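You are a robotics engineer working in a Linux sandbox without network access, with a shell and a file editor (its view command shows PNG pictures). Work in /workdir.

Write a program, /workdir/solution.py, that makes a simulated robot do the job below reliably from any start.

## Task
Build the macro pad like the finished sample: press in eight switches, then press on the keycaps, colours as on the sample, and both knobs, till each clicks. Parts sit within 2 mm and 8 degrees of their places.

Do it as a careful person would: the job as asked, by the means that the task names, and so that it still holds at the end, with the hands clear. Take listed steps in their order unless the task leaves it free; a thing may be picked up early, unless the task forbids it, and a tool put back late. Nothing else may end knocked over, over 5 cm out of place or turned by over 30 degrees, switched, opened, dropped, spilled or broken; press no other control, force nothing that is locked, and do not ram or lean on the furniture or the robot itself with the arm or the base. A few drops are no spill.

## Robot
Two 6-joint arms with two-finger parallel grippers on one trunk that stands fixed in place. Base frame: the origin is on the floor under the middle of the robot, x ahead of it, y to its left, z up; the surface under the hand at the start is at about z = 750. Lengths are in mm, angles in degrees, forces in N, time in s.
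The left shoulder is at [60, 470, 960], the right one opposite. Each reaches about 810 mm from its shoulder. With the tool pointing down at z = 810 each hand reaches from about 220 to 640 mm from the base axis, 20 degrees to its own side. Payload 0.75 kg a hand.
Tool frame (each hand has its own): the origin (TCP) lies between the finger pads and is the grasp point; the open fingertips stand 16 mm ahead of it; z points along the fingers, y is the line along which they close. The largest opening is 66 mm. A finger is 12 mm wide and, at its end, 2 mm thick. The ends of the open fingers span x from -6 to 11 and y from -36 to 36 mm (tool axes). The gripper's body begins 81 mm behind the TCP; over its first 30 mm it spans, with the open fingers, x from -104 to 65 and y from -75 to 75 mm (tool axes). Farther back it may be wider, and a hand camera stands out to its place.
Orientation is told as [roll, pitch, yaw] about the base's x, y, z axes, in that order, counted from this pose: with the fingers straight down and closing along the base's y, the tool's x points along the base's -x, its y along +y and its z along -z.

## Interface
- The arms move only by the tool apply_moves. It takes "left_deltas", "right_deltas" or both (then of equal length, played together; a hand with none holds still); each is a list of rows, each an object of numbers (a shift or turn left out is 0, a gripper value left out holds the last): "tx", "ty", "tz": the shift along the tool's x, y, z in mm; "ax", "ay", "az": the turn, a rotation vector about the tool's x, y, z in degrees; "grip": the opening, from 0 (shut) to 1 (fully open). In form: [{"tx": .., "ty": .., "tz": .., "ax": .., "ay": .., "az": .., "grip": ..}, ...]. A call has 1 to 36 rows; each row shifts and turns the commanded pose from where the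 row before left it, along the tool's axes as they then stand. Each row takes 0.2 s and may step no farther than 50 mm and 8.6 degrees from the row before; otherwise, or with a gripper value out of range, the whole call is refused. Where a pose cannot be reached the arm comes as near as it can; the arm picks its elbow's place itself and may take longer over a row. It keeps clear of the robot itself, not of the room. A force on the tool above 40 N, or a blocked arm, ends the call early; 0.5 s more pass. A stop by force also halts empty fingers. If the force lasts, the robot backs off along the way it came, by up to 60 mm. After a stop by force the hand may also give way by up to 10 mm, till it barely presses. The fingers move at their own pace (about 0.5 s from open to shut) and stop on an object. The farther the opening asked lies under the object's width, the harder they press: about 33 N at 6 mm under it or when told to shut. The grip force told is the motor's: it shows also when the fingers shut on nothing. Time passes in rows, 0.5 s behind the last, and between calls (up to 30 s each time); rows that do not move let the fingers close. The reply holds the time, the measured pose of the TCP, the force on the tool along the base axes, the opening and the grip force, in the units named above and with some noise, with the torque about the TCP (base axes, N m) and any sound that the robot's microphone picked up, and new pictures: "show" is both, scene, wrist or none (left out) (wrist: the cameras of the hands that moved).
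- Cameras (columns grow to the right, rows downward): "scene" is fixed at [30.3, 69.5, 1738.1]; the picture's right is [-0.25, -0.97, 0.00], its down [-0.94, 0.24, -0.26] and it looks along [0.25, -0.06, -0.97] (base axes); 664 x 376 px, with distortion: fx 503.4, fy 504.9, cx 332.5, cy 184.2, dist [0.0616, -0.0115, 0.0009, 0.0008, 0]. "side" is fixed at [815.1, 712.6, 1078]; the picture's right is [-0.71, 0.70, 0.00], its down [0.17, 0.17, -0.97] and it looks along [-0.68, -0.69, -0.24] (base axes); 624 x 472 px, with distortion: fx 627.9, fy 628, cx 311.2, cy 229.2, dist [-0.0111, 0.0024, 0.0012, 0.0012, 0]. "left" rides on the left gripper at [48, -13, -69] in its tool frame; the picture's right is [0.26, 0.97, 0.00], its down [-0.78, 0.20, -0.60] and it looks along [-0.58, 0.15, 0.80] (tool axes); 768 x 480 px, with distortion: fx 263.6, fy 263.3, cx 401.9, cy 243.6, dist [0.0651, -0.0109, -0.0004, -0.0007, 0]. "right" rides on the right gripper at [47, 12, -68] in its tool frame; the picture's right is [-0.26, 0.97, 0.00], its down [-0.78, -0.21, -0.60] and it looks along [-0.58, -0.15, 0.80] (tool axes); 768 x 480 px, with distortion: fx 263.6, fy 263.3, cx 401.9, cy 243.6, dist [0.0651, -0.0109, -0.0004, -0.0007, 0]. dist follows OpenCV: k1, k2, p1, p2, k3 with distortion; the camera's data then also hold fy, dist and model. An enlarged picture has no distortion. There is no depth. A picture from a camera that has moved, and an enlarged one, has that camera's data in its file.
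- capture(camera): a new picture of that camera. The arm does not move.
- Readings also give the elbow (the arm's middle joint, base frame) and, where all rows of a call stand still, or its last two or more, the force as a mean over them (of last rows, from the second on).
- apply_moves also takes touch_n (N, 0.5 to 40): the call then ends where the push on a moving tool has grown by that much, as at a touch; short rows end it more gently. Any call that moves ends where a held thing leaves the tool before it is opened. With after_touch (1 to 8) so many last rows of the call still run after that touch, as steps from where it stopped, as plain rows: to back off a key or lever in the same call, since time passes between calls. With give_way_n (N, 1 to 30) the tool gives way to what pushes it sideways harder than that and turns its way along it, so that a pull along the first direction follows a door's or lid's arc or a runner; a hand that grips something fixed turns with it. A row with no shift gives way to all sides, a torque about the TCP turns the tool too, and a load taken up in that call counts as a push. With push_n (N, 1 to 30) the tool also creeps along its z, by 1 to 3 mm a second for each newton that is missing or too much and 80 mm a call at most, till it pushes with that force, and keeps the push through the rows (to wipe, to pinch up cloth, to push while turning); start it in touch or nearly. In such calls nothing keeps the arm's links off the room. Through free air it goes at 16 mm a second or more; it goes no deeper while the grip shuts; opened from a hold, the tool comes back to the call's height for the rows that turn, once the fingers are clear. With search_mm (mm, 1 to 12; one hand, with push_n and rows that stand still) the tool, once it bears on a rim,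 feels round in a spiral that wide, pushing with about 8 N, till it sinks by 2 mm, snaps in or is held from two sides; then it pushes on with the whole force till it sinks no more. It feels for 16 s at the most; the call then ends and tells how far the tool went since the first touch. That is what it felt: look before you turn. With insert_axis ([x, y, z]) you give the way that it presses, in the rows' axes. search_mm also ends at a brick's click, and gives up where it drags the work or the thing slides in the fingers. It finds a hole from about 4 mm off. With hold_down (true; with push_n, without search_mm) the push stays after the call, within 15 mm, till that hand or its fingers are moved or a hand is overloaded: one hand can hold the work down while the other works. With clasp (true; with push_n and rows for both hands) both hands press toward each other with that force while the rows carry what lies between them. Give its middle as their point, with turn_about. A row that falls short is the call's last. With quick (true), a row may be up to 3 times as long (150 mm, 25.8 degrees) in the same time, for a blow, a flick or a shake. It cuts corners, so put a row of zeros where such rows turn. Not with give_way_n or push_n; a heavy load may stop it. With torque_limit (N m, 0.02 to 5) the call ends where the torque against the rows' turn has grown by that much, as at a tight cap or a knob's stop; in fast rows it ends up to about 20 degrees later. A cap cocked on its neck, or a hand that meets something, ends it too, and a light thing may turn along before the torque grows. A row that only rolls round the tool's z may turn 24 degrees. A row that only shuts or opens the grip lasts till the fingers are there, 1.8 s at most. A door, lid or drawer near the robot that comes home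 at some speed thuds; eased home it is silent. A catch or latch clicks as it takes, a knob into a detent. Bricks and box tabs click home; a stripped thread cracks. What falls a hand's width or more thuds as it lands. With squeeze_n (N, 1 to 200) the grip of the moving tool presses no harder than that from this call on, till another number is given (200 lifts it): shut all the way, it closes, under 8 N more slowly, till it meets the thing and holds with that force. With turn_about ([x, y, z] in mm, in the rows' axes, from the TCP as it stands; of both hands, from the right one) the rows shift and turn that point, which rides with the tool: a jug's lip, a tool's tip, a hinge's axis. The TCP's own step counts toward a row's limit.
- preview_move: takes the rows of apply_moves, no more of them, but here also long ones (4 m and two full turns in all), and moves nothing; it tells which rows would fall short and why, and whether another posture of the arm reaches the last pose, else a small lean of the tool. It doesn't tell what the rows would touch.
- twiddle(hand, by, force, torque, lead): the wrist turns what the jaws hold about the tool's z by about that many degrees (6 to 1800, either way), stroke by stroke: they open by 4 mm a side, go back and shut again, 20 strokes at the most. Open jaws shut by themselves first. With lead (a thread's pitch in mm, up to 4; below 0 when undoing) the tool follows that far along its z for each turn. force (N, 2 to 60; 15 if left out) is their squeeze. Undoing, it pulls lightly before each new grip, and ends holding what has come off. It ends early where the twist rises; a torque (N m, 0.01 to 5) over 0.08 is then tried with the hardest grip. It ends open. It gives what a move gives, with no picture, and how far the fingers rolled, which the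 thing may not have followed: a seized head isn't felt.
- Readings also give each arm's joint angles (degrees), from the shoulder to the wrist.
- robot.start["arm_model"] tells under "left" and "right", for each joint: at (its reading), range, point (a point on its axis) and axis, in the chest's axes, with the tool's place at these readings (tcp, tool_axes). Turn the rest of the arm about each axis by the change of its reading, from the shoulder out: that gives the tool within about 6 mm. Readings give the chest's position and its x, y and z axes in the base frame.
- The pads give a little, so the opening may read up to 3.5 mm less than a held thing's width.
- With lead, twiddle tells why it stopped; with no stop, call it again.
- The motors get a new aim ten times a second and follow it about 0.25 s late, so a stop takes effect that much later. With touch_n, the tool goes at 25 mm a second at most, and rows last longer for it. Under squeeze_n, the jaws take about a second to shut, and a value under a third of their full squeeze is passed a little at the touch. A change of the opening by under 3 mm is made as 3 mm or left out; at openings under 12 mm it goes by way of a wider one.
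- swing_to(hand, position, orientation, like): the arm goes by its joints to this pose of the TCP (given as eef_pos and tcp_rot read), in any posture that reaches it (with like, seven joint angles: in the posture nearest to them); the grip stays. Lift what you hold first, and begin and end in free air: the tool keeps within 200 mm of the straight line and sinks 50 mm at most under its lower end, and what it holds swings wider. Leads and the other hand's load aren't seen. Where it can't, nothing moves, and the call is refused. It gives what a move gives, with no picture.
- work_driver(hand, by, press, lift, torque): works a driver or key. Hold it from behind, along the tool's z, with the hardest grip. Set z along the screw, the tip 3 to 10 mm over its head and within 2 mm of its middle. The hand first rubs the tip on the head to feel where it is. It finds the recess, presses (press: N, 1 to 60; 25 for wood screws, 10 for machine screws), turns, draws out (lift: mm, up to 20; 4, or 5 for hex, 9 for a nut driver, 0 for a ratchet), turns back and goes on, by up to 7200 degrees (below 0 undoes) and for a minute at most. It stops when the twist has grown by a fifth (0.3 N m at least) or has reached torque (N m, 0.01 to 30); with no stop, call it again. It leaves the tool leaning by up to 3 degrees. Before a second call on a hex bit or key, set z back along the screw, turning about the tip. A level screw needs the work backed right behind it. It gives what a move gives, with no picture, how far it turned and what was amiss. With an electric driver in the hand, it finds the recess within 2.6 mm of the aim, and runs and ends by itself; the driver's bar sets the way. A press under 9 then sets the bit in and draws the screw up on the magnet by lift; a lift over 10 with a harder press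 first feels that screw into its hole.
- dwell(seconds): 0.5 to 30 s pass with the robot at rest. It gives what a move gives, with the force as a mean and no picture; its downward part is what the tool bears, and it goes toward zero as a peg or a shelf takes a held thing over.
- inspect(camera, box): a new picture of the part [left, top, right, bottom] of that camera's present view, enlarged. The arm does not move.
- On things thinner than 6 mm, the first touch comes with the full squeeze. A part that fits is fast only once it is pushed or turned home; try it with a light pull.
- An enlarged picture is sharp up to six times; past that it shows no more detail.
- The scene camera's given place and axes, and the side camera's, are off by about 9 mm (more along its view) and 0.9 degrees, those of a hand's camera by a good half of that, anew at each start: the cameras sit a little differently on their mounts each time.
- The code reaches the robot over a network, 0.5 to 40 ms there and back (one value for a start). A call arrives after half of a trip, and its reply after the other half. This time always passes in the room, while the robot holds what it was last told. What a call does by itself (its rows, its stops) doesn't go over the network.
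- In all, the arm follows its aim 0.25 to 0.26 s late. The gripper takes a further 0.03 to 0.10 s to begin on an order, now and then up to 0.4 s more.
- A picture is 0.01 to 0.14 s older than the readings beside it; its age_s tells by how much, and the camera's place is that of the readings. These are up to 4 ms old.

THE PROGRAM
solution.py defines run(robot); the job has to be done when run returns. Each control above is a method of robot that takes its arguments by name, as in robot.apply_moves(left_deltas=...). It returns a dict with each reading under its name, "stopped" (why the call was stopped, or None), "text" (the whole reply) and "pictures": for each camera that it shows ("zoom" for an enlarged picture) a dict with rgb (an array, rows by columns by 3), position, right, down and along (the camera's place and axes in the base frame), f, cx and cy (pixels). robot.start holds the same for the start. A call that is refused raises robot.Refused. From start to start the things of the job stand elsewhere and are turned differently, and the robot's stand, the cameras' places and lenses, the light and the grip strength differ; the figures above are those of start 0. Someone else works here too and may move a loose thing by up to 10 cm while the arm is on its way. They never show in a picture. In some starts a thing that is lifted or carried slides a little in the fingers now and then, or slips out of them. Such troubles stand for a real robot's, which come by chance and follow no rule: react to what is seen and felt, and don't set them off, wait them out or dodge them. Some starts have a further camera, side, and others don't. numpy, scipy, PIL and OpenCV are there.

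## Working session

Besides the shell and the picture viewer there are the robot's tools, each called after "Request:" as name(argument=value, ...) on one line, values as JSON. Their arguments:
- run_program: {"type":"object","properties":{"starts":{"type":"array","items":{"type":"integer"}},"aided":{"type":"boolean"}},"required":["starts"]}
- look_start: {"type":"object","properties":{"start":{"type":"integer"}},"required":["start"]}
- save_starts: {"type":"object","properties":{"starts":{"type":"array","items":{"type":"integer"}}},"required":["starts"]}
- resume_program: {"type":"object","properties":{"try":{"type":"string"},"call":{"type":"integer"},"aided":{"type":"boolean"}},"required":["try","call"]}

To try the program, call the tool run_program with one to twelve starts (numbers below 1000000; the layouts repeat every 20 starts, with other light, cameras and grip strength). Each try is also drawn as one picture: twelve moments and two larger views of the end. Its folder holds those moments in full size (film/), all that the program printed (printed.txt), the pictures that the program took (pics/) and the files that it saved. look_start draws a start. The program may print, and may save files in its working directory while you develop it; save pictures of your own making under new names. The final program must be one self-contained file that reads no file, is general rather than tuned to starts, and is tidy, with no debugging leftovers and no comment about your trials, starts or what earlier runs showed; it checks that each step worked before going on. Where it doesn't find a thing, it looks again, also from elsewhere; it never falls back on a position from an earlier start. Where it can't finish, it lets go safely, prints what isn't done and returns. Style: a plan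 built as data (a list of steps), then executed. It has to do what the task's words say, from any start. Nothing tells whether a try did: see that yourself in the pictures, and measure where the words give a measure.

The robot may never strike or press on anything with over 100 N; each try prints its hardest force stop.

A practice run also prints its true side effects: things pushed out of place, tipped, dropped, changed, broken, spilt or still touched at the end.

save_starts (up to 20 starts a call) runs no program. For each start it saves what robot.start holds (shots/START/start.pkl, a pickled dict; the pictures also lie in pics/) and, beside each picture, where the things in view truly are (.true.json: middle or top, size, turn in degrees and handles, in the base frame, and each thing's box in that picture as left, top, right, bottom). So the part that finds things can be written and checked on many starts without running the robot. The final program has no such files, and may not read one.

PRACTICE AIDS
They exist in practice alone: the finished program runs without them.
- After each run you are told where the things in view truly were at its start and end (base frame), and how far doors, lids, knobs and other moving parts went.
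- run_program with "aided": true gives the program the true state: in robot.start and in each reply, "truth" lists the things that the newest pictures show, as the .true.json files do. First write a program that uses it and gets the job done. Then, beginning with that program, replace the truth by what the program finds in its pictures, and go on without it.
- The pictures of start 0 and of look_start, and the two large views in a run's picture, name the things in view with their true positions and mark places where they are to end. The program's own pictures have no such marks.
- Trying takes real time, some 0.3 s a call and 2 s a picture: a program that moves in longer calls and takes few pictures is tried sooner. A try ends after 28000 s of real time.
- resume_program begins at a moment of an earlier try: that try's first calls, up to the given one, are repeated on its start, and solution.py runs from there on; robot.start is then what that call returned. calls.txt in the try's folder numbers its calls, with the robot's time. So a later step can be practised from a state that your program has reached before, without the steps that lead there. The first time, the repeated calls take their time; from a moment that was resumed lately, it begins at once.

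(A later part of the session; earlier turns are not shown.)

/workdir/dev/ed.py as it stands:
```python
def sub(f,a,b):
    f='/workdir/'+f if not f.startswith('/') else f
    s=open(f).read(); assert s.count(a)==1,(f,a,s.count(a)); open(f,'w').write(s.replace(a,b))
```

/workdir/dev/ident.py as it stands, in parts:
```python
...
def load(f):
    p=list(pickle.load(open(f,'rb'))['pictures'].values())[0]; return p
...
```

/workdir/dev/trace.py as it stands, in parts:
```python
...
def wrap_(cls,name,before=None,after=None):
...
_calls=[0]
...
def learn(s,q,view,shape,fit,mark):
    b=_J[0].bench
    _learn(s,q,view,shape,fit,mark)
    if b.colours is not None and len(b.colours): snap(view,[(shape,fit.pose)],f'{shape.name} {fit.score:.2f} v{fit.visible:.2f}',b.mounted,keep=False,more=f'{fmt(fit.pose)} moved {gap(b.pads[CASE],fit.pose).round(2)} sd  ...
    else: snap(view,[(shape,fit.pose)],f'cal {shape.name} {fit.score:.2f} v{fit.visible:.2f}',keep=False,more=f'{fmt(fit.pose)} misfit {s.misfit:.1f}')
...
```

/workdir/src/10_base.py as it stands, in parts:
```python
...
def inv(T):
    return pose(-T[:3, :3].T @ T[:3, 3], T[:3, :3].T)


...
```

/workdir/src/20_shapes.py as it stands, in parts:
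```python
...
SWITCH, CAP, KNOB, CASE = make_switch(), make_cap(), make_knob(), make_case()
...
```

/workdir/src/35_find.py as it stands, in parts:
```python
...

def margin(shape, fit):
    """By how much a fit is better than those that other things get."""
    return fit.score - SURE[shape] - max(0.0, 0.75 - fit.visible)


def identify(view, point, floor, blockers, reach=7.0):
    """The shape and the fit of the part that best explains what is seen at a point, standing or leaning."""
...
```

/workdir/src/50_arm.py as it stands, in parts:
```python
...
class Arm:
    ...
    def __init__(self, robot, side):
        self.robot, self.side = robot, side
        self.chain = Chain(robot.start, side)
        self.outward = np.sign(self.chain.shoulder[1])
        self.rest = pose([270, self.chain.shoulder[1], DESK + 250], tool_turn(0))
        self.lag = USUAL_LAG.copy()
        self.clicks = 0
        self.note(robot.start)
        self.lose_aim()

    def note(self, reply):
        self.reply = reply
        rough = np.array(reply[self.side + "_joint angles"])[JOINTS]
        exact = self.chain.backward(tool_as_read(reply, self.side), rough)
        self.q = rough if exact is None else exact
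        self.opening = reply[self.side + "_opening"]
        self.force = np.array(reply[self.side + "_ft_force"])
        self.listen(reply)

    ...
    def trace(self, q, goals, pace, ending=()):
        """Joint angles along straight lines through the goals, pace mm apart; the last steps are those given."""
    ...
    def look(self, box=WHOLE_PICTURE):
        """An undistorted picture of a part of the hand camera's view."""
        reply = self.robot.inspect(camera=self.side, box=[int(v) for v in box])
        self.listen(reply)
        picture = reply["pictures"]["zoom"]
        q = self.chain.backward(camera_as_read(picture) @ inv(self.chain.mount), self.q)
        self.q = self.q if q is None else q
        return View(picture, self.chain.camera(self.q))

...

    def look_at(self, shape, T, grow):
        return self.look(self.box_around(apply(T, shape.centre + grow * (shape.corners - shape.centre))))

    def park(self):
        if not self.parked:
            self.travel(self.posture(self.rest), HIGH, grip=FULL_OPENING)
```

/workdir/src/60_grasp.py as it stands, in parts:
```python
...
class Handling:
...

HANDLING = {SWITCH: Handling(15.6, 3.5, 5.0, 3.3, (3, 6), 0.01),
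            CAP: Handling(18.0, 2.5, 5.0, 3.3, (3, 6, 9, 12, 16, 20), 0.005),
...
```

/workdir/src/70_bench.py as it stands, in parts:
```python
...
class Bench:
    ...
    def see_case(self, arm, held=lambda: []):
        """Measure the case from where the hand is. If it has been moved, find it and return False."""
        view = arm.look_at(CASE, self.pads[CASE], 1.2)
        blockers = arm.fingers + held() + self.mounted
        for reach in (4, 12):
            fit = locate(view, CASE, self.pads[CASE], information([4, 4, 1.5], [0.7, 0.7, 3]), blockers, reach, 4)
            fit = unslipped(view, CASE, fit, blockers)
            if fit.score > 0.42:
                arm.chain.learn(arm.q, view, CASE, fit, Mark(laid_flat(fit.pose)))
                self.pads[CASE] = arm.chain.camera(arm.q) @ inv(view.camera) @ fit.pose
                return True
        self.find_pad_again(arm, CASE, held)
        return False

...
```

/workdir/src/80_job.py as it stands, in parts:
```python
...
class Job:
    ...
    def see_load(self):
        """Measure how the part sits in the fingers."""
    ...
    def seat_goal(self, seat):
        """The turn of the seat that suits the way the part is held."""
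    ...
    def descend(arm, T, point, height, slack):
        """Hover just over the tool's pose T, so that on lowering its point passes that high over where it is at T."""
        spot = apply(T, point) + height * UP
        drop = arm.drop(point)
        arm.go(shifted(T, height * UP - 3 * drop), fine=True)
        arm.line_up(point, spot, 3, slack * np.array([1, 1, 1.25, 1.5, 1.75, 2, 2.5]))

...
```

```bash
cd /workdir; cat src/80_job.py; cat dev/trace.py dev/dbg.py; cat dev/build.py dev/ed.py; cat dev/exp8.py
```

```text
# ---------------------------------------------------------------- doing the job

ALL_SEATS = [Seat(shape, index) for shape in (SWITCH, CAP, KNOB) for index in range(len(SEATS[shape]))]
HANDOVER = 7.0  # the strain that it is worth to spare a part the way by the other hand
TOO_AWKWARD = 60.0


@dataclass
class Load:
    """A part in a hand."""
    arm: Arm
    part: Part
    pose: np.ndarray  # in the tool's frame
    origin: np.ndarray  # where it was taken from

    def blockers(self):
        return [(self.part.shape, self.arm.tool @ self.pose)]

    @property
    def foot(self):
        """The middle of the part's underside, in the tool's frame."""
        return self.pose[:3, 3]


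class Job:
    def __init__(self, robot):
        self.bench = Bench(robot)
        self.load = None
        self.clicked = set()

    # ------------------------------------------------ the steps of the plan

    def calibrate(self):
        self.bench.calibrate()

    def read_sample(self):
        self.bench.read_sample()

    def find_parts(self):
        self.bench.search(ALL_SEATS)

    def mount(self, seat):
        """Bring a part to the seat and press it till it clicks."""
        if seat not in self.bench.filled:
            self.pick(*self.fetch(seat))
            self.insert(seat)
        if seat not in self.clicked:
            self.press(seat)

    def withdraw(self):
        for arm in self.bench.arms:
            arm.park()

    def recover(self):
        """After trouble: lift the hands clear, and put down what is held."""
        for arm in self.bench.arms:
            if arm.tool[2, 3] < LOW - 10:
                arm.go(shifted(arm.tool, 25 * UP))
        if self.load and not self.holds():
            self.bench.lose(self.load.part, self.load.arm.tool[:3, 3])
            self.load = None
        if self.load:
            self.put_down(self.load.origin)

    # ------------------------------------------------ getting a part into the hand

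    def fetch(self, seat):
        """Choose a part and a route to the seat. A part that no hand can bring there is handed over first."""
        bench, shape = self.bench, seat.shape
        while True:
            bench.search([seat])
            parts = [part for part in bench.loose if bench.suits(part, seat)]
            if not parts:
                raise Lost(f"no part was found for {seat}")
            around = [(SAMPLE, bench.pads[SAMPLE]), *bench.mounted]
            ends = ways(bench.arms, shape, seat.turns(bench.pads[CASE]), NARROW, around)
            offers = []
            for part in parts:
                starts = ways(bench.arms, shape, all_sides(shape, part.pose), WIDE, bench.obstacles(part))
                route = best_route(starts, ends, 2)
                detour = easiest(starts) + 2 * easiest(ends) + HANDOVER * 3 ** part.handovers
                offers.append((min(route.strain, detour) + 5 * part.setbacks, route.strain <= detour, part, route, starts))
            total, direct, part, route, starts = min(offers, key=lambda offer: offer[0])
            if not np.isfinite(total):
                raise Unreachable(f"no hand can bring a part to {seat}")
            if direct:
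                return part, route
            self.hand_over(part, starts, ends)

    def hand_over(self, part, starts, ends):
        """Stand a part where it can be taken with the grasp that its seat calls for."""
        bench, shape = self.bench, part.shape
        arm = bench.use(min(starts, key=lambda key: starts[key][0])[0])
        offers = []
        for worry, spot in bench.free_spots(arm, np.array([330.0, 0.0])):
            for yaw in [0] if shape is KNOB else [0, 30, 60]:
                there = ways(bench.arms, shape, all_sides(shape, flat_pose(spot, yaw)), WIDE, bench.obstacles(part))
                route = best_route(starts, there)
                offers.append((worry + route.strain + best_route(there, ends, 2).strain, route))
        total, route = min(offers, key=lambda offer: offer[0], default=(np.inf, None))
        part.handovers += 1
        if not np.isfinite(total):
            raise Unreachable(f"there is no place to hand a {shape.name} over")
        self.pick(part, route)
        self.put_down(route.end)

    def confirm(self, arm, part):
        """See from close by that the part is still there, and that it is what it seemed."""
        shape, before = part.shape, part.pose
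        guesses = [before, *tilted(shape, before, 18, 6)]
        view, fit = self.bench.see(arm, shape, guesses, reach=7, depths=(-3, 0, 3) if shape is KNOB else (0,))
        if margin(shape, fit) < -0.08 or shape is CAP and (lettering(view, fit.pose) > 0.06
                                                           or norm(hue(view, fit.pose) - part.colour) > 0.7):
            self.bench.lose(part, part.centre)
            raise Lost(f"the {shape.name} isn't where it was seen")
        part.pose = fit.pose

    def grasp_pose(self, part, route):
        """The tool's pose for taking a part, with the fingertips clear of what it stands on."""
        T = squared(part.shape, part.pose, yaw_of(route.start)) @ hold(part.shape, route.lean)
        lowest = apply(T, finger_points(HANDLING[part.shape].width + WIDE))[:, 2].min()
        return shifted(T, max(0.0, self.bench.floor(part.centre) + 1.5 - lowest) * UP)

    def holds(self):
        width = HANDLING[self.load.part.shape].width
        return width - 5 < self.load.arm.opening < width + 2

    def pick(self, part, route):
        arm, shape = self.bench.use(route.arm), part.shape
        part.setbacks += 1
        arm.travel(arm.posture(shifted(self.grasp_pose(part, route), 30 * UP)), HIGH, grip=HANDLING[shape].width + WIDE)
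        self.confirm(arm, part)
        arm.go(shifted(self.grasp_pose(part, route), 12 * UP), fine=True)
        for attempt in range(4):
            _, fit = self.bench.see(arm, shape, [part.pose])
            if margin(shape, fit) < -0.2:
                raise Lost(f"the {shape.name} isn't seen between the fingers")
            part.pose = fit.pose
            grasp = self.grasp_pose(part, route)
            miss = gap(arm.tool, grasp)
            if norm(miss[:2]) < 2.0 and abs(miss[2]) < 0.9 + 0.2 * attempt:
                break
            arm.go(*[shifted(grasp, 8 * UP)] * (attempt > 0), grasp, fine=True)
        arm.set_grip(0, squeeze_n=SQUEEZE)
        held = inv(arm.tool) @ squared(shape, part.pose, yaw_of(route.start))
        self.load = Load(arm, part, shifted(held, [0, -held[1, 3], 0]), part.pose)
        if not self.holds():
            self.load = None
            arm.set_grip(HANDLING[shape].width + WIDE)
            raise Trouble(f"the fingers didn't close on the {shape.name}'s sides")
        self.bench.loose.remove(part)

    def see_load(self):
        """Measure how the part sits in the fingers."""
        load, shape = self.load, self.load.part.shape
        middle = load.arm.tool @ load.pose @ pose(shape.centre)
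        for turns, reach in (((0,), 2.0), ((0, -15, 15, -30, 30), 6.0)):
            guesses = [middle @ pose(0, rot([0, turn, 0])) @ pose(-shape.centre) for turn in turns]
            _, fit = self.bench.see(load.arm, shape, guesses, reach=reach, depths=(0,) if reach < 3 else (-3, 0, 3))
            if fit.score > SURE[shape] - 0.08:
                break
        if fit.score < SURE[shape] - 0.2 or not self.holds():
            raise Lost(f"the {shape.name} isn't seen in the fingers")
        load.pose = inv(load.arm.tool) @ fit.pose

    def let_go(self, lift):
        """Take the weight off the part, open the fingers a little, and rise."""
        arm = self.load.arm
        arm.send([arm.aim_for(arm.q, 0)])
        opening, self.load = arm.opening, None
        arm.set_grip(opening + NARROW)
        arm.go(shifted(arm.tool, 10 * UP), shifted(arm.tool, lift * UP), pace=15)

    def put_down(self, T):
        load, arm, part = self.load, self.load.arm, self.load.part
        spot = flat_pose([*T[:2, 3], self.bench.floor(T[:3, 3])], yaw_of(T))
        spot = min(all_sides(part.shape, spot), key=lambda P: strain(arm, P @ inv(load.pose), arm.opening, []))
        arm.travel(arm.posture(shifted(spot, 25 * UP) @ inv(load.pose)), LOW)
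        self.see_load()
        arm.go(shifted(spot, 8 * UP) @ inv(load.pose), fine=True)
        arm.lower(load.foot, spot[2, 3] - 1, 2, 4)
        stands = arm.tool @ load.pose
        part.pose, part.setbacks = flat_pose(stands[:3, 3], yaw_of(stands)), 0
        self.bench.loose.append(part)
        self.let_go(30)

    # ------------------------------------------------ getting it home

    def seat_goal(self, seat):
        """The turn of the seat that suits the way the part is held."""
        load = self.load
        options = [(strain(load.arm, P @ inv(load.pose), load.arm.opening, []), P) for P in seat.turns(self.bench.pads[CASE])]
        worst, goal = min(options, key=lambda way: way[0] + angle(way[1][:3, 0], (load.arm.tool @ load.pose)[:3, 0]) / 40)
        if worst > TOO_AWKWARD:
            raise Unreachable(f"{seat} can't be reached with the part held like this")
        return goal

    def insert(self, seat):
        """Lower the held part into its seat, and let it go only once it has gone in."""
        load, arm, handling = self.load, self.load.arm, HANDLING[seat.shape]
        for _ in range(5):
            arm.travel(arm.posture(shifted(self.seat_goal(seat), (handling.rim + 30) * UP) @ inv(load.pose)), LOW)
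            if not self.bench.see_case(arm, load.blockers):
                continue
            self.see_load()
            goal, clicks = self.seat_goal(seat), arm.clicks
            self.descend(arm, goal @ inv(load.pose), load.foot, handling.rim - 0.5, 0.4)
            arm.lower(load.foot, goal[2, 3] + handling.rim - 2.5, 0, 3)
            for force in handling.pushes:
                height = apply(arm.tool, load.foot)[2]
                if arm.clicks > clicks or force > 9 and height - goal[2, 3] > handling.entered:
                    break
                arm.lower(load.foot, height - (1.5 if force < 4 else 0), force)
            if arm.clicks > clicks:
                self.clicked.add(seat)
            if seat in self.clicked or apply(arm.tool, load.foot)[2] - goal[2, 3] < handling.entered:
                self.bench.filled[seat] = load.part
                self.let_go(30)
                return
            arm.go(shifted(arm.tool, 10 * UP), pace=15)
        raise Trouble(f"the part doesn't go into {seat}")

    @staticmethod
    def descend(arm, T, point, height, slack):
        """Hover just over the tool's pose T, so that on lowering its point passes that high over where it is at T."""
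        spot = apply(T, point) + height * UP
        drop = arm.drop(point)
        arm.go(shifted(T, height * UP - 3 * drop), fine=True)
        arm.line_up(point, spot, 3, slack * np.array([1, 1, 1.25, 1.5, 1.75, 2, 2.5]))

    def press(self, seat):
        """Press a part that rests in its seat home with the shut fingertips."""
        bench, shape = self.bench, seat.shape
        arm = bench.nearest_arm(seat.pose(bench.pads[CASE])[:3, 3]) if all(a.parked for a in bench.arms) \
            else next(a for a in bench.arms if not a.parked)
        bench.see_case(arm)
        rest = seat.pose(bench.pads[CASE])
        _, fit = bench.see(arm, shape, [rest], [o for o in bench.mounted if norm(gap(o[1], rest)[:2]) > 1], 4)
        R = arm.tool[:3, :3]
        tip = fingertip(np.degrees(np.arcsin(R[2, 0])))
        top = apply(rest, [0, 0, shape.height])
        clicks = arm.clicks
        arm.go(pose(top + 16 * UP - R @ tip, R), grip=0, squeeze_n=10)
        self.descend(arm, pose(top - R @ tip, R), tip, 3.5, 1.0)
        arm.lower(tip, top[2] + 1, 0, 3)
        for force in (3, 6, 9, 12, 16, 20, 25, 30):
            if arm.clicks > clicks:
                break
            arm.lower(tip, np.inf, force)
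        if arm.clicks > clicks:
            self.clicked.add(seat)
        arm.go(shifted(arm.tool, 30 * UP), pace=15)
        if seat not in self.clicked:
            raise Trouble(f"{seat} doesn't click")


@dataclass
class Step:
    title: str
    action: object  # a method of Job
    arguments: tuple = ()
    tries: int = 3


PLAN = [Step("calibrate the hands", Job.calibrate),
        Step("read the sample's colours", Job.read_sample),
        Step("find the parts", Job.find_parts),
        *[Step(f"press in {seat}", Job.mount, (seat,), 8) for seat in ALL_SEATS],
        Step("take the hands away", Job.withdraw)]


def carry_out(job, step):
    """Try a step until it works; returns whether it did."""
    for attempt in range(step.tries):
        try:
            if attempt:
                job.recover()
            step.action(job, *step.arguments)
            return True
        except Trouble as trouble:
            print(f"{step.title}: {trouble}")
    return False


def run(robot):
    job = Job(robot)
    for index, step in enumerate(PLAN):
        if not carry_out(job, step):
            print("Not done:", "; ".join(step.title for step in PLAN[index:-1]))
            return
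    print("The macro pad is built.")

# ---- dev tracing
import functools,traceback
_J=[None]
def now(): 
    return max(a.reply['t'] for a in _J[0].bench.arms) if _J[0] else 0
def fmt(T): return f'{T[:3,3].round(1)} yaw {yaw_of(T):.0f} tilt {angle(T[:3,2],UP):.0f}'
def wrap_(cls,name,before=None,after=None):
    old=cls.__dict__[name]; static=isinstance(old,staticmethod); fn=old.__func__ if static else old
    @functools.wraps(fn)
    def new(*a,**k):
        if before: before(*a,**k)
        r=fn(*a,**k)
        if after: after(r,*a,**k)
        return r
    setattr(cls,name,staticmethod(new) if static else new)
wrap_(Job,'__init__',after=lambda r,s,robot:_J.__setitem__(0,s))
_calls=[0]
def _listen(s,reply):
    _calls[0]+=1
    e=[l for l in reply['text'].split('\n') if l.startswith('heard')]
    if e or reply['stopped']: print('   !!',reply.get('t'),e,reply['stopped'])
wrap_(Arm,'listen',before=_listen)
def _cal(r,s,arm): print('calibrated',arm.side,'t',now(),'n',len(arm.chain.sightings),'misfit',round(arm.chain.misfit,1),arm.chain.errors[:12])
wrap_(Bench,'calibrate_arm',after=_cal)
wrap_(Bench,'calibrate',after=lambda r,s:print('pads',{k.name:fmt(v) for k,v in s.pads.items()},'frame',gap(pose(),s.arms[0].chain.frame)))
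wrap_(Bench,'read_sample',after=lambda r,s:print('colours',s.colours.round(2).tolist()))
def _srch(r,s,seats):
    if len(seats)>1:
        print('search done t',now(),'lacking',[str(x) for x in s.lacking(seats)])
        for p in s.loose: print('   ',p.shape.name,fmt(p.pose),'m %.2f'%p.margin,p.colour if p.shape is CAP else '')
wrap_(Bench,'search',after=_srch)
wrap_(Bench,'scan',before=lambda s,c,d,t:print('scan',np.round(c),d,t,'t',now(),'loose',len(s.loose)))
_ident=identify
def identify(view,point,floor,blockers,*a,**k):
    sh,f=_ident(view,point,floor,blockers,*a,**k)
    if _J[0].bench.filled or _J[0].bench.leads: snap(view,[(sh,f.pose)],f'id {sh.name} {f.score:.2f} v{f.visible:.2f} {f.pose[:3,3].round()}',blockers)
    return sh,f
def _see(r,s,arm,shape,guesses,blockers=(),*a,**k):
    v,f=r; who=sys._getframe(2).f_code.co_name
    snap(v,[(shape,f.pose)],f'{who} {shape.name} {f.score:.2f} v{f.visible:.2f}',arm.fingers+list(blockers),keep=f.score<SURE[shape],more=f'{fmt(f.pose)} moved {gap(guesses[0],f.pose).round(1)} t {now()}')
wrap_(Bench,'see',after=_see)
_learn=Chain.learn
def learn(s,q,view,shape,fit,mark):
    b=_J[0].bench
    _learn(s,q,view,shape,fit,mark)
    if b.colours is not None and len(b.colours): snap(view,[(shape,fit.pose)],f'{shape.name} {fit.score:.2f} v{fit.visible:.2f}',b.mounted,keep=False,more=f'{fmt(fit.pose)} moved {gap(b.pads[CASE],fit.pose).round(2)} sd {np.sqrt(np.diag(fit.spread)).round(2)}')
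    else: snap(view,[(shape,fit.pose)],f'cal {shape.name} {fit.score:.2f} v{fit.visible:.2f}',keep=False,more=f'{fmt(fit.pose)} misfit {s.misfit:.1f}')
Chain.learn=learn
wrap_(Bench,'find_pad_again',before=lambda s,arm,shape,*a:(snap(arm.look(),[(shape,s.pads[shape])],'LOST PAD')))
wrap_(Job,'pick',before=lambda s,p,r:print(f'PICK {p.shape.name} {fmt(p.pose)} by {r.arm.side} lean {r.lean} yaw {yaw_of(r.start):.0f} strain {r.strain:.1f} t {now()} call {_calls[0]-2}'),after=lambda _,s,p,r:print('   held',s.load.arm.opening,(s.load.pose[:3,3]-inv(hold(p.shape,r.lean))[:3,3]).round(1)))
wrap_(Job,'put_down',before=lambda s,T:print('PUT',fmt(T),'t',now()))
wrap_(Job,'recover',before=lambda s:print('RECOVER t',now(),'call',_calls[0]-2,[(a.tool[:3,3].round(),a.opening) for a in s.bench.arms]))
_seat=[None]
def _ins(s,seat): _seat[0]=seat; print(sys._getframe(1).f_code.co_name,'SEAT',seat,'t',now())
wrap_(Job,'insert',before=lambda s,seat:(_seat.__setitem__(0,seat),print('INSERT',seat,'t',now())))
wrap_(Job,'press',before=lambda s,seat:(_seat.__setitem__(0,seat),print('PRESS',seat,'t',now())))
def _low(r,s,point,level,force=0,steps=2):
    who=sys._getframe(2).f_code.co_name; p=apply(s.tool,point)
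    if who!='put_down': p=apply(inv(_seat[0].pose(_J[0].bench.pads[CASE])),p)
    print(f'     F{force} at {p.round(2)} f {s.force} op {s.opening}')
wrap_(Arm,'lower',after=_low)
_t=[0]
def _lu(r,s,point,spot,height,slacks):
    p=apply(s.tool,point); print(f'     lined miss {(p+(p[2]-spot[2])*s.drop(point)-spot)[:2].round(2)} h {p[2]-spot[2]:.1f} tries {(s.reply["t"]-_t[0])/1.7:.1f} stretch {s.chain.stretch(s.tool):.0f} tilt {angle(s.tool[:3,2],-UP):.0f}')
wrap_(Arm,'line_up',before=lambda s,*a:_t.__setitem__(0,s.reply['t']),after=_lu)
wrap_(Bench,'free_spots',after=lambda r,s,*a:print('spots',[(round(float(w),1),p[:2].round().tolist()) for w,p in r]))
_run=run
def run(robot):
    try: _run(robot)
    except Exception: print(traceback.format_exc()); raise
    print('END t',now(),'calls',_calls[0],'clicked',len(_J[0].clicked))


# ---- dev layer
import sys,pickle,time
sys.stdout=open('log.txt','w',buffering=1)
np.set_printoptions(suppress=True,linewidth=220,precision=2)
_N=[0]
def snap(view,items,txt='',blockers=(),keep=True,more=''):
    im=view.rgb[...,::-1].copy()
    for k,(shape,T) in enumerate(items):
        rows=shape.samples(apply(inv(T),view.eye)); P=apply(T,rows[:,:3]); P=P[~view.covered(P,[b for b in blockers if b[1] is not T])]
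        for u in view.project(P):
            if abs(u).max()<5000: cv2.circle(im,(int(u[0]*16),int(u[1]*16)),15,[(0,255,0),(255,0,255),(255,255,0)][k%3],-1,cv2.LINE_AA,4)
    _N[0]+=1; txt=f'{_N[0]} '+txt
    cv2.putText(im,txt,(3,18),0,.6,(0,0,0),3);cv2.putText(im,txt,(3,18),0,.6,(255,255,0))
    cv2.imwrite(f's{_N[0]:03d}.jpg',im)
    if keep: pickle.dump(dict(pic=dict(rgb=view.rgb,f=view.f,cx=view.centre[0],cy=view.centre[1]),camera=view.camera,items=[(s.name,T) for s,T in items],blockers=[(s.name,T) for s,T in blockers],txt=txt),open(f's{_N[0]:03d}.pkl','wb'))
    print('  snap',txt,more)
def extra(reply):
    return ' | '.join(l for l in reply['text'].split('\n') if not l.startswith(('left','right','chest','t:')))
import glob,sys
parts=sorted(glob.glob('/workdir/src/[0-8]*.py'))+sys.argv[1:]
open('/workdir/solution.py','w').write(''.join(open(f).read() for f in parts))
compile(open('/workdir/solution.py').read(),'solution.py','exec')
def sub(f,a,b):
    f='/workdir/'+f if not f.startswith('/') else f
    s=open(f).read(); assert s.count(a)==1,(f,a,s.count(a)); open(f,'w').write(s.replace(a,b))

def rel(job,seat,tag):
    load,arm=job.load,job.load.arm
    time.sleep(.15)
    v=arm.look_at(CASE,job.bench.pads[CASE],1.2); b=arm.fingers+load.blockers()+job.bench.mounted
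    f=locate(v,CASE,job.bench.pads[CASE],information([4,4,1.5],[.7,.7,3]),b,3,3); f=refine(v,CASE,f.pose,f.pose,information(10,5),b)
    v2,g=job.bench.see(arm,seat.shape,[arm.tool@load.pose],reach=2)
    a=apply(inv(seat.pose(job.bench.pads[CASE])),apply(arm.tool,load.foot)); c=apply(inv(seat.pose(f.pose)),g.pose[:3,3]); d=apply(inv(seat.pose(f.pose)),apply(arm.tool,load.foot))
    print(f'REL {tag} read {a.round(2)} seen {c.round(2)} caseonly {d.round(2)} rot {rotvec(inv(min(seat.turns(f.pose),key=lambda P:norm(gap(P,g.pose)[3:])))@g.pose).round(1)} sc {f.score:.2f} v{f.visible:.2f} {g.score:.2f}')
    snap(v,[(CASE,f.pose),(seat.shape,g.pose)],'rel '+tag,b,keep=True)
def insert(self,seat):
    _seat[0]=seat; print('INSERT',seat,now())
    load, arm, handling = self.load, self.load.arm, HANDLING[seat.shape]
    arm.travel(arm.posture(shifted(self.seat_goal(seat), (handling.rim + 30) * UP) @ inv(load.pose)), LOW)
    self.see_load(); self.bench.see_case(arm, load.blockers)
    goal, clicks = self.seat_goal(seat), arm.clicks
    self.descend(arm, goal @ inv(load.pose), load.foot, handling.rim - 0.5, 0.4)
    rel(self,seat,'hover')
    arm.lower(load.foot, goal[2, 3] + handling.rim - 2.5, 0, 3)
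    rel(self,seat,'F0')
    for force in handling.pushes:
        arm.lower(load.foot, apply(arm.tool, load.foot)[2] - (1.5 if force < 4 else 0), force)
    rel(self,seat,'F6')
    if arm.clicks > clicks: self.clicked.add(seat)
    self.bench.filled[seat] = load.part
    self.let_go(30)
Job.insert=insert
PLAN[2]=Step('find',lambda job:job.bench.search(ALL_SEATS[:8]))
PLAN[3:]=[Step(str(s),Job.mount,(s,),1) for s in ALL_SEATS[:8]]+[PLAN[-1]]
```

```bash
cd /workdir; cat dev/exp9.py; head -50 runs/022_start2/log.txt 2>/dev/null || ls runs/022_start2; ls runs | tail -30
```

```text
def run(robot):
    L=Arm(robot,'left'); ch=L.chain
    def cmp(tag):
        r=L.reply; A=tool_as_read(r,'left')
        p=robot.inspect(camera='left',box=[300,150,428,230])['pictures']['zoom']; B=camera_as_read(p)@inv(ch.mount)
        qj=np.array(r['left_joint angles'])[JOINTS]; C=ch.forward(qj)[0]
        print(tag,r['t'],A[:3,3],'cam-read',gap(A,B),'fk-read',gap(A,C),'dq',ch.backward(B,L.q)-L.q)
    cmp('start')
    for i in range(3): L.note(robot.dwell(seconds=4)); cmp('dwell')
    T=pose([375,152,830],tool_turn(-82)); L.travel(L.posture(T),HIGH); cmp('there')
    for i in range(3): L.note(robot.dwell(seconds=6)); cmp('dwell')
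    for d in ((0,0,-10),(0,0,-3),(0,0,-3),(3,0,0),(0,-19,0),(0,-19,0),(54,0,0),(0,19,0),(0,19,0),(-54,0,16)):
        T=shifted(T,d); L.go(T,fine=True); cmp(str(d))
    for y in (-60,-30,0,30,98): L.travel(L.posture(pose(T[:3,3],tool_turn(y))),800); cmp(f'yaw{y}')
    L.travel(L.posture(pose([375,152,830],tool_turn(-82))),800); cmp('back')
    L.set_grip(10); cmp('grip')
start 0.0 [ 421.4  317.2 1059.7] cam-read [ 0. -0. -0.  0.  0.  0.] fk-read [ 0.24  0.18  0.31 -0.07  0.    0.05] dq [ 0.  0. -0. -0.  0.  0.]
dwell 4.6 [ 421.3  316.9 1059.7] cam-read [-0.09  0.01  0.01  0.04 -0.03 -0.1 ] fk-read [ 0.2   0.16  0.31  0.04 -0.06 -0.05] dq [ 0.03 -0.02  0.03 -0.05 -0.02 -0.07]
dwell 9.2 [ 421.4  317.  1059.7] cam-read [-0.2   0.01  0.    0.03 -0.03 -0.08] fk-read [-0.04 -0.26  0.31 -0.06 -0.02 -0.05] dq [ 0.03 -0.04  0.06 -0.04 -0.03 -0.05]
dwell 13.8 [ 421.5  317.  1059.7] cam-read [-0.21  0.12 -0.1   0.02 -0.02 -0.06] fk-read [ 0.13  0.37  0.31 -0.06 -0.02  0.05] dq [ 0.01 -0.05  0.09 -0.03 -0.05 -0.05]
there 17.9 [375.4 152.8 829.9] cam-read [ 0.57  0.55 -0.23 -0.07 -0.11 -0.1 ] fk-read [ 0.4   0.16 -0.16 -0.04 -0.04  0.04] dq [-0.09 -0.04  0.13 -0.03 -0.21 -0.17]
dwell 24.5 [374.3 152.9 828.3] cam-read [ 0.26  0.49 -0.18 -0.03 -0.08 -0.05] fk-read [ 0.13  0.33 -0.21  0.01 -0.01  0.04] dq [-0.05 -0.05  0.13 -0.04 -0.15 -0.07]
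dwell 31.1 [373.6 153.1 827.2] cam-read [ 0.73  0.67 -0.16 -0.05 -0.09 -0.06] fk-read [ 0.22  0.75 -0.32  0.07  0.02  0.04] dq [-0.11 -0.03  0.09 -0.04 -0.16 -0.15]
dwell 37.7 [373.6 153.2 826.1] cam-read [ 0.43  0.5  -0.01 -0.11 -0.04 -0.09] fk-read [ 0.3   0.56 -0.   -0.03  0.    0.04] dq [-0.1  -0.07  0.12  0.05 -0.16 -0.23]
(0, 0, -10) 38.9 [374.6 152.2 819.1] cam-read [ 0.47  0.7   0.04 -0.07 -0.01 -0.04] fk-read [ 0.27  0.16 -0.03 -0.05  0.05 -0.  ] dq [-0.13 -0.06  0.1   0.05 -0.1  -0.19]
(0, 0, -3) 39.7 [374.4 152.2 817.2] cam-read [ 0.71  0.77 -0.45 -0.08 -0.06 -0.02] fk-read [ 0.36  0.27  0.15 -0.08 -0.04  0.09] dq [-0.14 -0.01  0.13  0.02 -0.22 -0.17]
(0, 0, -3) 40.7 [375.2 151.6 814.9] cam-read [ 0.44  0.33 -0.09 -0.07 -0.11 -0.09] fk-read [-0.15 -0.23  0.11 -0.04 -0.02  0.01] dq [-0.06 -0.05  0.11 -0.03 -0.19 -0.13]
(3, 0, 0) 41.5 [377.6 152.4 813.8] cam-read [ 0.61  0.52  0.   -0.03 -0.05 -0.07] fk-read [ 0.4   0.14 -0.14 -0.01  0.03  0.09] dq [-0.09 -0.02  0.04 -0.02 -0.07 -0.16]
(0, -19, 0) 43.1 [377.2 132.9 813.5] cam-read [ 0.56  0.35 -0.21 -0.02 -0.05 -0.01] fk-read [ 0.15 -0.27  0.33 -0.02 -0.01 -0.  ] dq [-0.07  0.02  0.02 -0.03 -0.08 -0.06]
(0, -19, 0) 44.7 [378.1 114.6 813.9] cam-read [ 0.43  0.37 -0.13 -0.11 -0.03 -0.01] fk-read [ 0.18  0.02  0.03 -0.04  0.03  0.1 ] dq [-0.09 -0.04  0.11  0.05 -0.17 -0.12]
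(54, 0, 0) 46.4 [431.2 113.5 812.9] cam-read [ 0.26  0.39 -0.03 -0.1  -0.09 -0.1 ] fk-read [-0.1  -0.04  0.35 -0.03 -0.05 -0.09] dq [-0.05 -0.1   0.21  0.01 -0.24 -0.16]
(0, 19, 0) 48.0 [430.2 134.9 808.3] cam-read [ 0.47  0.69 -0.19  0.01 -0.04 -0.06] fk-read [-0.05  0.36 -0.52  0.08  0.06 -0.  ] dq [-0.08 -0.02  0.08 -0.04 -0.09 -0.12]
(0, 19, 0) 49.6 [432.9 153.6 812.6] cam-read [ 0.69  0.48  0.07 -0.   -0.11 -0.06] fk-read [ 0.44  0.31  0.31  0.04 -0.06  0.  ] dq [-0.06 -0.02  0.03 -0.09 -0.09 -0.08]
(-54, 0, 16) 51.4 [378.7 151.9 831.5] cam-read [ 0.49  0.34 -0.09 -0.08 -0.07 -0.01] fk-read [ 0.38  0.27  0.19 -0.02 -0.06  0.05] dq [-0.08 -0.03  0.08  0.01 -0.15 -0.09]
yaw-60 52.9 [376.8 152.8 828. ] cam-read [ 0.16  0.64 -0.42 -0.03 -0.04 -0.01] fk-read [-0.28 -0.15 -0.41 -0.01  0.03 -0.01] dq [-0.07 -0.04  0.16 -0.01 -0.17 -0.08]
yaw-30 54.6 [377.9 150.  834.6] cam-read [ 0.32  0.29 -0.25  0.07 -0.1   0.04] fk-read [ 0.17 -0.25 -0.1   0.06 -0.   -0.08] dq [-0.    0.02  0.02 -0.14 -0.06  0.11]
yaw0 56.4 [377.2 153.3 829. ] cam-read [-0.05 -0.12 -0.45 -0.01  0.03 -0.04] fk-read [ 0.07 -0.2  -0.29 -0.06  0.04 -0.01] dq [ 0.01  0.06 -0.01  0.03 -0.04 -0.05]
yaw30 58.2 [378.4 150.6 830. ] cam-read [-0.21 -0.45 -0.56  0.04  0.07 -0.05] fk-read [ 0.28  0.18 -0.13  0.02  0.06  0.06] dq [ 0.05  0.13 -0.11  0.02  0.06 -0.01]
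yaw98 61.0 [377.3 152.5 830.6] cam-read [ 0.6  -0.96 -0.14 -0.    0.03 -0.09] fk-read [ 0.18  0.37  0.02  0.09 -0.02 -0.05] dq [ 0.02  0.2  -0.32  0.03  0.14 -0.08]
back 66.6 [373.8 153.7 828.8] cam-read [ 0.34  0.63 -0.12  0.01 -0.03 -0.14] fk-read [-0.15 -0.1   0.07  0.01  0.07 -0.  ] dq [-0.07 -0.03  0.08 -0.04 -0.07 -0.2 ]
grip 67.8 [373.5 153.6 828.8] cam-read [ 0.24  0.59 -0.19 -0.09 -0.04 -0.1 ] fk-read [ 0.01 -0.13  0.08 -0.08  0.02 -0.01] dq [-0.09 -0.07  0.17  0.03 -0.19 -0.2 ]
009_start0
010_start0
011_start0
011_start7
012_start0
013_start0
014_start0
015_start0
016_start1
016_start15
017_start22
017_start24
017_start25
017_start26
017_start28
017_start31
017_start32
017_start34
017_start38
017_start39
018_start0
018_start2
019_start0
020_start0
020_start2
021_start0
021_start2
021_start24
021_start7
022_start2
```

```bash
cd /workdir; grep -h "REL" runs/021_start0/log.txt | head -12; grep -h "REL" runs/021_start7/log.txt | head -12; sed -n 1,12p runs/021_start7/calls.txt; nproc
```

```text
REL hover read [0.66 1.16 7.27] seen [0.52 1.09 7.47] caseonly [0.52 1.09 7.45] rot [-0.1 -0.1 -0.3] sc 0.55 v0.45 0.66
REL F0 read [-0.8   0.66  4.14] seen [-0.91  0.62  4.15] caseonly [-0.91  0.62  4.14] rot [-0.3  0.3 -0.4] sc 0.53 v0.47 0.67
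REL F6 read [-0.39  0.73  3.68] seen [-0.47  0.55  3.76] caseonly [-0.47  0.55  3.75] rot [-0.2  0.3 -0.4] sc 0.54 v0.47 0.67
REL hover read [1.68 1.4  8.05] seen [1.85 1.61 7.88] caseonly [1.71 1.36 7.36] rot [-1.1 -0.8 -0.1] sc 0.66 v0.61 0.63
REL F0 read [1.27 1.45 5.79] seen [1.56 1.66 5.9 ] caseonly [1.45 1.42 5.39] rot [-1.  -0.9  0.1] sc 0.67 v0.60 0.62
REL F6 read [1.33 1.53 5.4 ] seen [1.52 1.67 5.7 ] caseonly [1.37 1.38 5.03] rot [-1.6 -0.   0.3] sc 0.66 v0.60 0.62
REL hover read [-0.22  1.21  6.22] seen [-0.66  0.96  6.34] caseonly [-0.68  0.92  6.33] rot [0.1 0.3 0.2] sc 0.50 v0.50 0.65
REL F0 read [-0.37  0.85  3.58] seen [-0.84  0.69  3.98] caseonly [-0.86  0.63  3.97] rot [0.2 0.3 0.3] sc 0.48 v0.52 0.65
REL F6 read [-0.25  0.85  3.49] seen [-0.7   0.61  3.97] caseonly [-0.71  0.57  3.94] rot [0.1 0.3 0.3] sc 0.48 v0.52 0.66
REL hover read [0.24 0.88 7.66] seen [0.07 0.57 8.14] caseonly [0.08 0.59 8.11] rot [ 0.  -0.3  0.1] sc 0.57 v0.50 0.67
REL F0 read [-1.13  0.25  3.92] seen [-1.26 -0.28  4.49] caseonly [-1.25 -0.25  4.44] rot [-0.3  0.  -0.1] sc 0.52 v0.52 0.69
REL F6 read [-0.31  0.24  3.2 ] seen [-0.66 -0.15  3.9 ] caseonly [-0.66 -0.13  3.86] rot [-0.2 -0.  -0.1] sc 0.52 v0.52 0.68
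REL hover read [-0.06  1.12  7.24] seen [-0.25  0.85  7.2 ] caseonly [-0.2   0.93  6.98] rot [-0.1  0.2  0. ] sc 0.69 v0.55 0.70
REL F0 read [-0.78  0.86  4.09] seen [-0.93  0.68  4.15] caseonly [-0.88  0.75  3.9 ] rot [-0.2  0.2 -0.1] sc 0.70 v0.53 0.70
REL F6 read [-0.56  0.94  3.7 ] seen [-0.66  0.65  3.81] caseonly [-0.62  0.72  3.57] rot [-0.1  0.3 -0.1] sc 0.70 v0.53 0.70
REL hover read [0.97 1.48 8.09] seen [1.   1.47 8.18] caseonly [1.06 1.59 7.85] rot [ 0.1 -0.1  0.5] sc 0.75 v0.56 0.67
REL F0 read [-0.02  0.57  3.61] seen [0.22 0.7  3.9 ] caseonly [0.27 0.82 3.54] rot [-0.1  0.1  0.5] sc 0.75 v0.56 0.69
REL F6 read [0.11 0.41 3.47] seen [0.24 0.46 3.8 ] caseonly [0.3  0.6  3.43] rot [-0.2  0.1  0.4] sc 0.76 v0.56 0.70
1 0.8 s swing_to
2 2.5 s apply_moves
3 3.2 s swing_to
4 4.8 s apply_moves
5 4.8 s inspect
6 5.0 s inspect
7 5.3 s inspect
8 5.5 s inspect
9 8.1 s apply_moves
10 8.1 s inspect
11 10.8 s apply_moves
12 10.8 s inspect
2
```

```bash
cd /workdir/dev; cat > /tmp/e1.py <<'EOF'
from ed import sub
sub('src/50_arm.py','''        self.clicks = 0
        self.note(robot.start)''','''        self.bias = np.zeros(6)  # of the angles that the replies give, against those that the pictures give
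        self.clicks = 0
        self.note(robot.start)''')
sub('src/50_arm.py','''        self.q = rough if exact is None else exact
''','''        self.q = (rough if exact is None else exact) + self.bias
        self.just_moved = True
''')
sub('src/50_arm.py','''        self.q = self.q if q is None else q
        return View''','''        if q is not None:
            self.bias += self.just_moved * np.clip(q - self.q, -0.3, 0.3)
            self.q, self.just_moved = q, False
        return View''')
sub('src/50_arm.py','''round()



    def look_at''','''round()

    def look_at''')
sub('src/35_find.py','''96)




def margin''','''96)


def margin''')
sub('src/60_grasp.py','Handling(15.6, 3.5, 5.0, 3.3, (3, 6), 0.01)','Handling(15.6, 3.5, 5.0, 4.7, (3, 6), 0.01)')
sub('src/70_bench.py','''            if fit.score > 0.42:
                arm.chain.learn(arm.q, view, CASE, fit, Mark''','''            if fit.score > 0.38:
                arm.chain.learn(arm.q, view, CASE, fit, Mark''')
sub('src/80_job.py','''            if not self.bench.see_case(arm, load.blockers):
                continue
            self.see_load()
            goal, clicks = self.seat_goal(seat), arm.clicks
            self.descend(arm, goal @ inv(load.pose), load.foot, handling.rim - 0.5, 0.4)''','''            self.see_load()
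            if not self.bench.see_case(arm, load.blockers):
                continue
            goal, clicks = self.seat_goal(seat), arm.clicks
            self.descend(arm, goal @ inv(load.pose), load.foot, handling.rim - 0.5, 0.55)''')
sub('dev/trace.py','''    _calls[0]+=1
''','''    _calls[0]+=1
    if reply.get('t',0)>CAP_T: raise Capped()
''')
sub('dev/trace.py','''_J=[None]
''','''_J=[None]
CAP_T=1250
class Capped(Exception): pass
_tr=[0]
def _trouble(*a):
    _tr[0]+=1
    if _tr[0]>9: raise Capped()
''')
sub('dev/trace.py','''_seat=[None]
''','''wrap_(Job,'recover',before=_trouble)
_seat=[None]
''')
sub('dev/trace.py','''    except Exception: print''','''    except Capped: print('CAPPED')
    except Exception: print''')
EOF
python3 /tmp/e1.py; cd ..; python3 dev/build.py dev/dbg.py dev/trace.py
```

```text
Traceback (most recent call last):
  File "/tmp/e1.py", line 1, in <module>
    from ed import sub
ModuleNotFoundError: No module named 'ed'
```

Request:
run_program(starts=[0,2,7,24])

```text
start 0: the program ran to its end; ended at 1484 s after 1266 calls; force stops 0; side effects: none; picture: runs/023_start0/film.png
truly, at the start (base frame, mm): macro pad case middle [411.0, 113.0, 765.0], turned -81.0 degrees; key switch middle [257.0, 90.0, 758.0], turned 14.0 degrees; red blank keycap middle [359.0, -159.0, 755.0], turned 97.0 degrees; key switch middle [248.0, 283.0, 758.0], turned -62.0 degrees; white blank keycap middle [293.0, -94.0, 760.0], turned -177.0 degrees; key switch middle [467.0, 324.0, 758.0], turned 106.0 degrees; teal blank keycap middle [286.0, -225.0, 755.0], turned 29.0 degrees; key switch middle [494.0, 133.0, 758.0], turned 38.0 degrees; yellow blank keycap middle [290.0, 239.0, 755.0], turned 11.0 degrees; key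 switch middle [441.0, 219.0, 758.0], turned 11.0 degrees; teal blank keycap middle [260.0, 46.0, 755.0], turned 174.0 degrees; key switch middle [310.0, 357.0, 758.0], turned 115.0 degrees; yellow blank keycap middle [351.0, -203.0, 755.0], turned -147.0 degrees; key switch middle [256.0, 432.0, 758.0], turned 20.0 degrees; white blank keycap middle [357.0, 214.0, 755.0], turned -72.0 degrees; key switch middle [226.0, 379.0, 758.0], turned 21.0 degrees
truly, at the end (base frame, mm): macro pad case middle [408.0, 120.0, 765.0], turned -81.0 degrees; key switch middle [380.0, 123.0, 771.0], turned 99.0 degrees; red blank keycap middle [427.0, 169.0, 779.0], turned 9.0 degrees; key switch middle [374.0, 160.0, 771.0], turned -81.0 degrees; white blank keycap middle [430.0, 150.0, 779.0], turned 100.0 degrees; key switch middle [383.0, 104.0, 771.0], turned 9.0 degrees; teal blank keycap middle [433.0, 131.0, 779.0], turned -171.0 degrees; key switch middle [430.0, 150.0, 771.0], turned 99.0 degrees; yellow blank keycap middle [377.0, 141.0, 779.0], turned 9.0 degrees; key switch middle [377.0, 141.0, 771.0], turned -81.0 degrees; teal blank keycap middle [374.0, 160.0, 779.0], turned 99.0 degrees; key switch middle [427.0, 169.0, 771.0], turned -81.0 degrees; yellow blank keycap middle [436.0, 112.0, 779.0], turned 99.0 degrees; key switch middle [433.0, 131.0, 771.0], turned 99.0 degrees; white blank keycap middle [380.0, 123.0, 779.0], turned -80.0 degrees; key switch middle [436.0, 112.0, 771.0], turned 99.0 degrees

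start 2: the program ran to its end; ended at 1196 s after 1025 calls; force stops 0; side effects: pad switch is still touched; picture: runs/023_start2/film.png
truly, at the start (base frame, mm): macro pad case middle [398.0, 114.0, 765.0], turned -82.0 degrees; key switch middle [271.0, 119.0, 758.0], turned -91.0 degrees; red blank keycap middle [337.0, -197.0, 755.0], turned 46.0 degrees; key switch middle [484.0, 413.0, 758.0], turned 2.0 degrees; white blank keycap middle [298.0, 73.0, 755.0], turned -103.0 degrees; key switch middle [443.0, 420.0, 758.0], turned -126.0 degrees; teal blank keycap middle [262.0, -86.0, 760.0], turned 162.0 degrees; key switch middle [329.0, 460.0, 758.0], turned 166.0 degrees; yellow blank keycap middle [473.0, 252.0, 755.0], turned -42.0 degrees; key switch middle [310.0, 166.0, 758.0], turned 15.0 degrees; teal blank keycap middle [379.0, -137.0, 755.0], turned -136.0 degrees; key switch middle [231.0, 93.0, 758.0], turned 130.0 degrees; yellow blank keycap middle [236.0, 256.0, 755.0], turned -21.0 degrees; key switch middle [241.0, 159.0, 758.0], turned -90.0 degrees; white blank keycap middle [242.0, 0.0, 760.0], turned 120.0 degrees; key switch middle [502.0, 362.0, 758.0], turned 25.0 degrees
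truly, at the end (base frame, mm): macro pad case middle [396.0, 116.0, 765.0], turned -82.0 degrees; key switch middle [271.0, 119.0, 758.0], turned -91.0 degrees; red blank keycap middle [337.0, -197.0, 755.0], turned 46.0 degrees; key switch middle [484.0, 413.0, 758.0], turned 2.0 degrees; white blank keycap middle [298.0, 73.0, 755.0], turned -103.0 degrees; key switch middle [363.0, 157.0, 771.0], turned -173.0 degrees; teal blank keycap middle [262.0, -86.0, 760.0], turned 162.0 degrees; key switch middle [329.0, 460.0, 758.0], turned 166.0 degrees; yellow blank keycap middle [473.0, 252.0, 755.0], turned -42.0 degrees; key switch middle [310.0, 166.0, 758.0], turned 15.0 degrees; teal blank keycap middle [379.0, -137.0, 755.0], turned -136.0 degrees; key switch middle [231.0, 93.0, 758.0], turned 130.0 degrees; yellow blank keycap middle [236.0, 256.0, 755.0], turned -21.0 degrees; key switch middle [369.0, 120.0, 785.0], turned 8.0 degrees; white blank keycap middle [242.0, 0.0, 760.0], turned 120.0 degrees; key switch middle [366.0, 139.0, 771.0], turned -82.0 degrees

start 7: the program ran to its end; ended at 2121 s after 1843 calls; force stops 0; side effects: none; picture: runs/023_start7/film.png
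truly, at the start (base frame, mm): macro pad case middle [395.0, 30.0, 765.0], turned -90.0 degrees; key switch middle [460.0, 195.0, 758.0], turned 132.0 degrees; red blank keycap middle [328.0, -318.0, 755.0], turned 178.0 degrees; key switch middle [489.0, -21.0, 758.0], turned 149.0 degrees; white blank keycap middle [317.0, -159.0, 760.0], turned 51.0 degrees; key switch middle [291.0, 375.0, 758.0], turned -132.0 degrees; teal blank keycap middle [305.0, 126.0, 755.0], turned -54.0 degrees; key switch middle [421.0, 119.0, 758.0], turned 87.0 degrees; yellow blank keycap middle [373.0, -240.0, 755.0], turned 155.0 degrees; key switch middle [480.0, 19.0, 758.0], turned 132.0 degrees; teal blank keycap middle [380.0, -286.0, 755.0], turned -123.0 degrees; key switch middle [316.0, 40.0, 758.0], turned -31.0 degrees; yellow blank keycap middle [240.0, -309.0, 755.0], turned -105.0 degrees; key switch middle [492.0, 273.0, 758.0], turned 7.0 degrees; white blank keycap middle [240.0, -23.0, 755.0], turned -11.0 degrees; key switch middle [230.0, 59.0, 758.0], turned -45.0 degrees
truly, at the end (base frame, mm): macro pad case middle [393.0, 39.0, 765.0], turned -91.0 degrees; key switch middle [366.0, 65.0, 771.0], turned 180.0 degrees; red blank keycap middle [420.0, 84.0, 779.0], turned -1.0 degrees; key switch middle [419.0, 27.0, 771.0], turned 0.0 degrees; white blank keycap middle [420.0, 65.0, 779.0], turned -91.0 degrees; key switch middle [365.0, 27.0, 771.0], turned 0.0 degrees; teal blank keycap middle [366.0, 84.0, 779.0], turned 1.0 degrees; key switch middle [420.0, 84.0, 771.0], turned 180.0 degrees; yellow blank keycap middle [366.0, 65.0, 779.0], turned 0.0 degrees; key switch middle [420.0, 46.0, 771.0], turned 90.0 degrees; teal blank keycap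 middle [420.0, 46.0, 779.0], turned 90.0 degrees; key switch middle [366.0, 46.0, 771.0], turned -90.0 degrees; yellow blank keycap middle [419.0, 27.0, 779.0], turned 179.0 degrees; key switch middle [366.0, 84.0, 771.0], turned 179.0 degrees; white blank keycap middle [366.0, 46.0, 779.0], turned 90.0 degrees; key switch middle [420.0, 65.0, 771.0], turned -90.0 degrees

start 24: the program ran to its end; ended at 2148 s after 2041 calls; force stops 0; side effects: none; picture: runs/023_start24/film.png
truly, at the start (base frame, mm): macro pad case middle [418.0, 154.0, 765.0], turned -86.0 degrees; key switch middle [313.0, 190.0, 758.0], turned 178.0 degrees; red blank keycap middle [243.0, -159.0, 759.0], turned 149.0 degrees; key switch middle [314.0, 55.0, 758.0], turned -101.0 degrees; white blank keycap middle [296.0, -202.0, 755.0], turned 169.0 degrees; key switch middle [474.0, 276.0, 758.0], turned -140.0 degrees; teal blank keycap middle [245.0, -221.0, 755.0], turned -13.0 degrees; key switch middle [500.0, 57.0, 758.0], turned 175.0 degrees; yellow blank keycap middle [259.0, 221.0, 755.0], turned -79.0 degrees; key switch middle [227.0, 430.0, 758.0], turned 32.0 degrees; teal blank keycap middle [373.0, -138.0, 755.0], turned -101.0 degrees; key switch middle [220.0, 113.0, 758.0], turned -151.0 degrees; yellow blank keycap middle [310.0, 145.0, 755.0], turned -24.0 degrees; key switch middle [350.0, 427.0, 758.0], turned -123.0 degrees; white blank keycap middle [356.0, -181.0, 755.0], turned 130.0 degrees; key switch middle [238.0, 184.0, 758.0], turned 19.0 degrees
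truly, at the end (base frame, mm): macro pad case middle [413.0, 160.0, 765.0], turned -85.0 degrees; key switch middle [384.0, 184.0, 771.0], turned 95.0 degrees; red blank keycap middle [436.0, 207.0, 779.0], turned -174.0 degrees; key switch middle [385.0, 165.0, 771.0], turned -175.0 degrees; white blank keycap middle [385.0, 165.0, 779.0], turned -85.0 degrees; key switch middle [387.0, 146.0, 771.0], turned -85.0 degrees; teal blank keycap middle [382.0, 203.0, 779.0], turned -85.0 degrees; key switch middle [441.0, 150.0, 771.0], turned 94.0 degrees; yellow blank keycap middle [384.0, 184.0, 779.0], turned -85.0 degrees; key switch middle [438.0, 188.0, 771.0], turned 94.0 degrees; teal blank keycap middle [439.0, 169.0, 779.0], turned 94.0 degrees; key switch middle [439.0, 169.0, 771.0], turned -85.0 degrees; yellow blank keycap middle [441.0, 150.0, 779.0], turned -86.0 degrees; key switch middle [382.0, 203.0, 771.0], turned -175.0 degrees; white blank keycap middle [438.0, 188.0, 779.0], turned 94.0 degrees; key switch middle [436.0, 207.0, 771.0], turned 95.0 degrees
```

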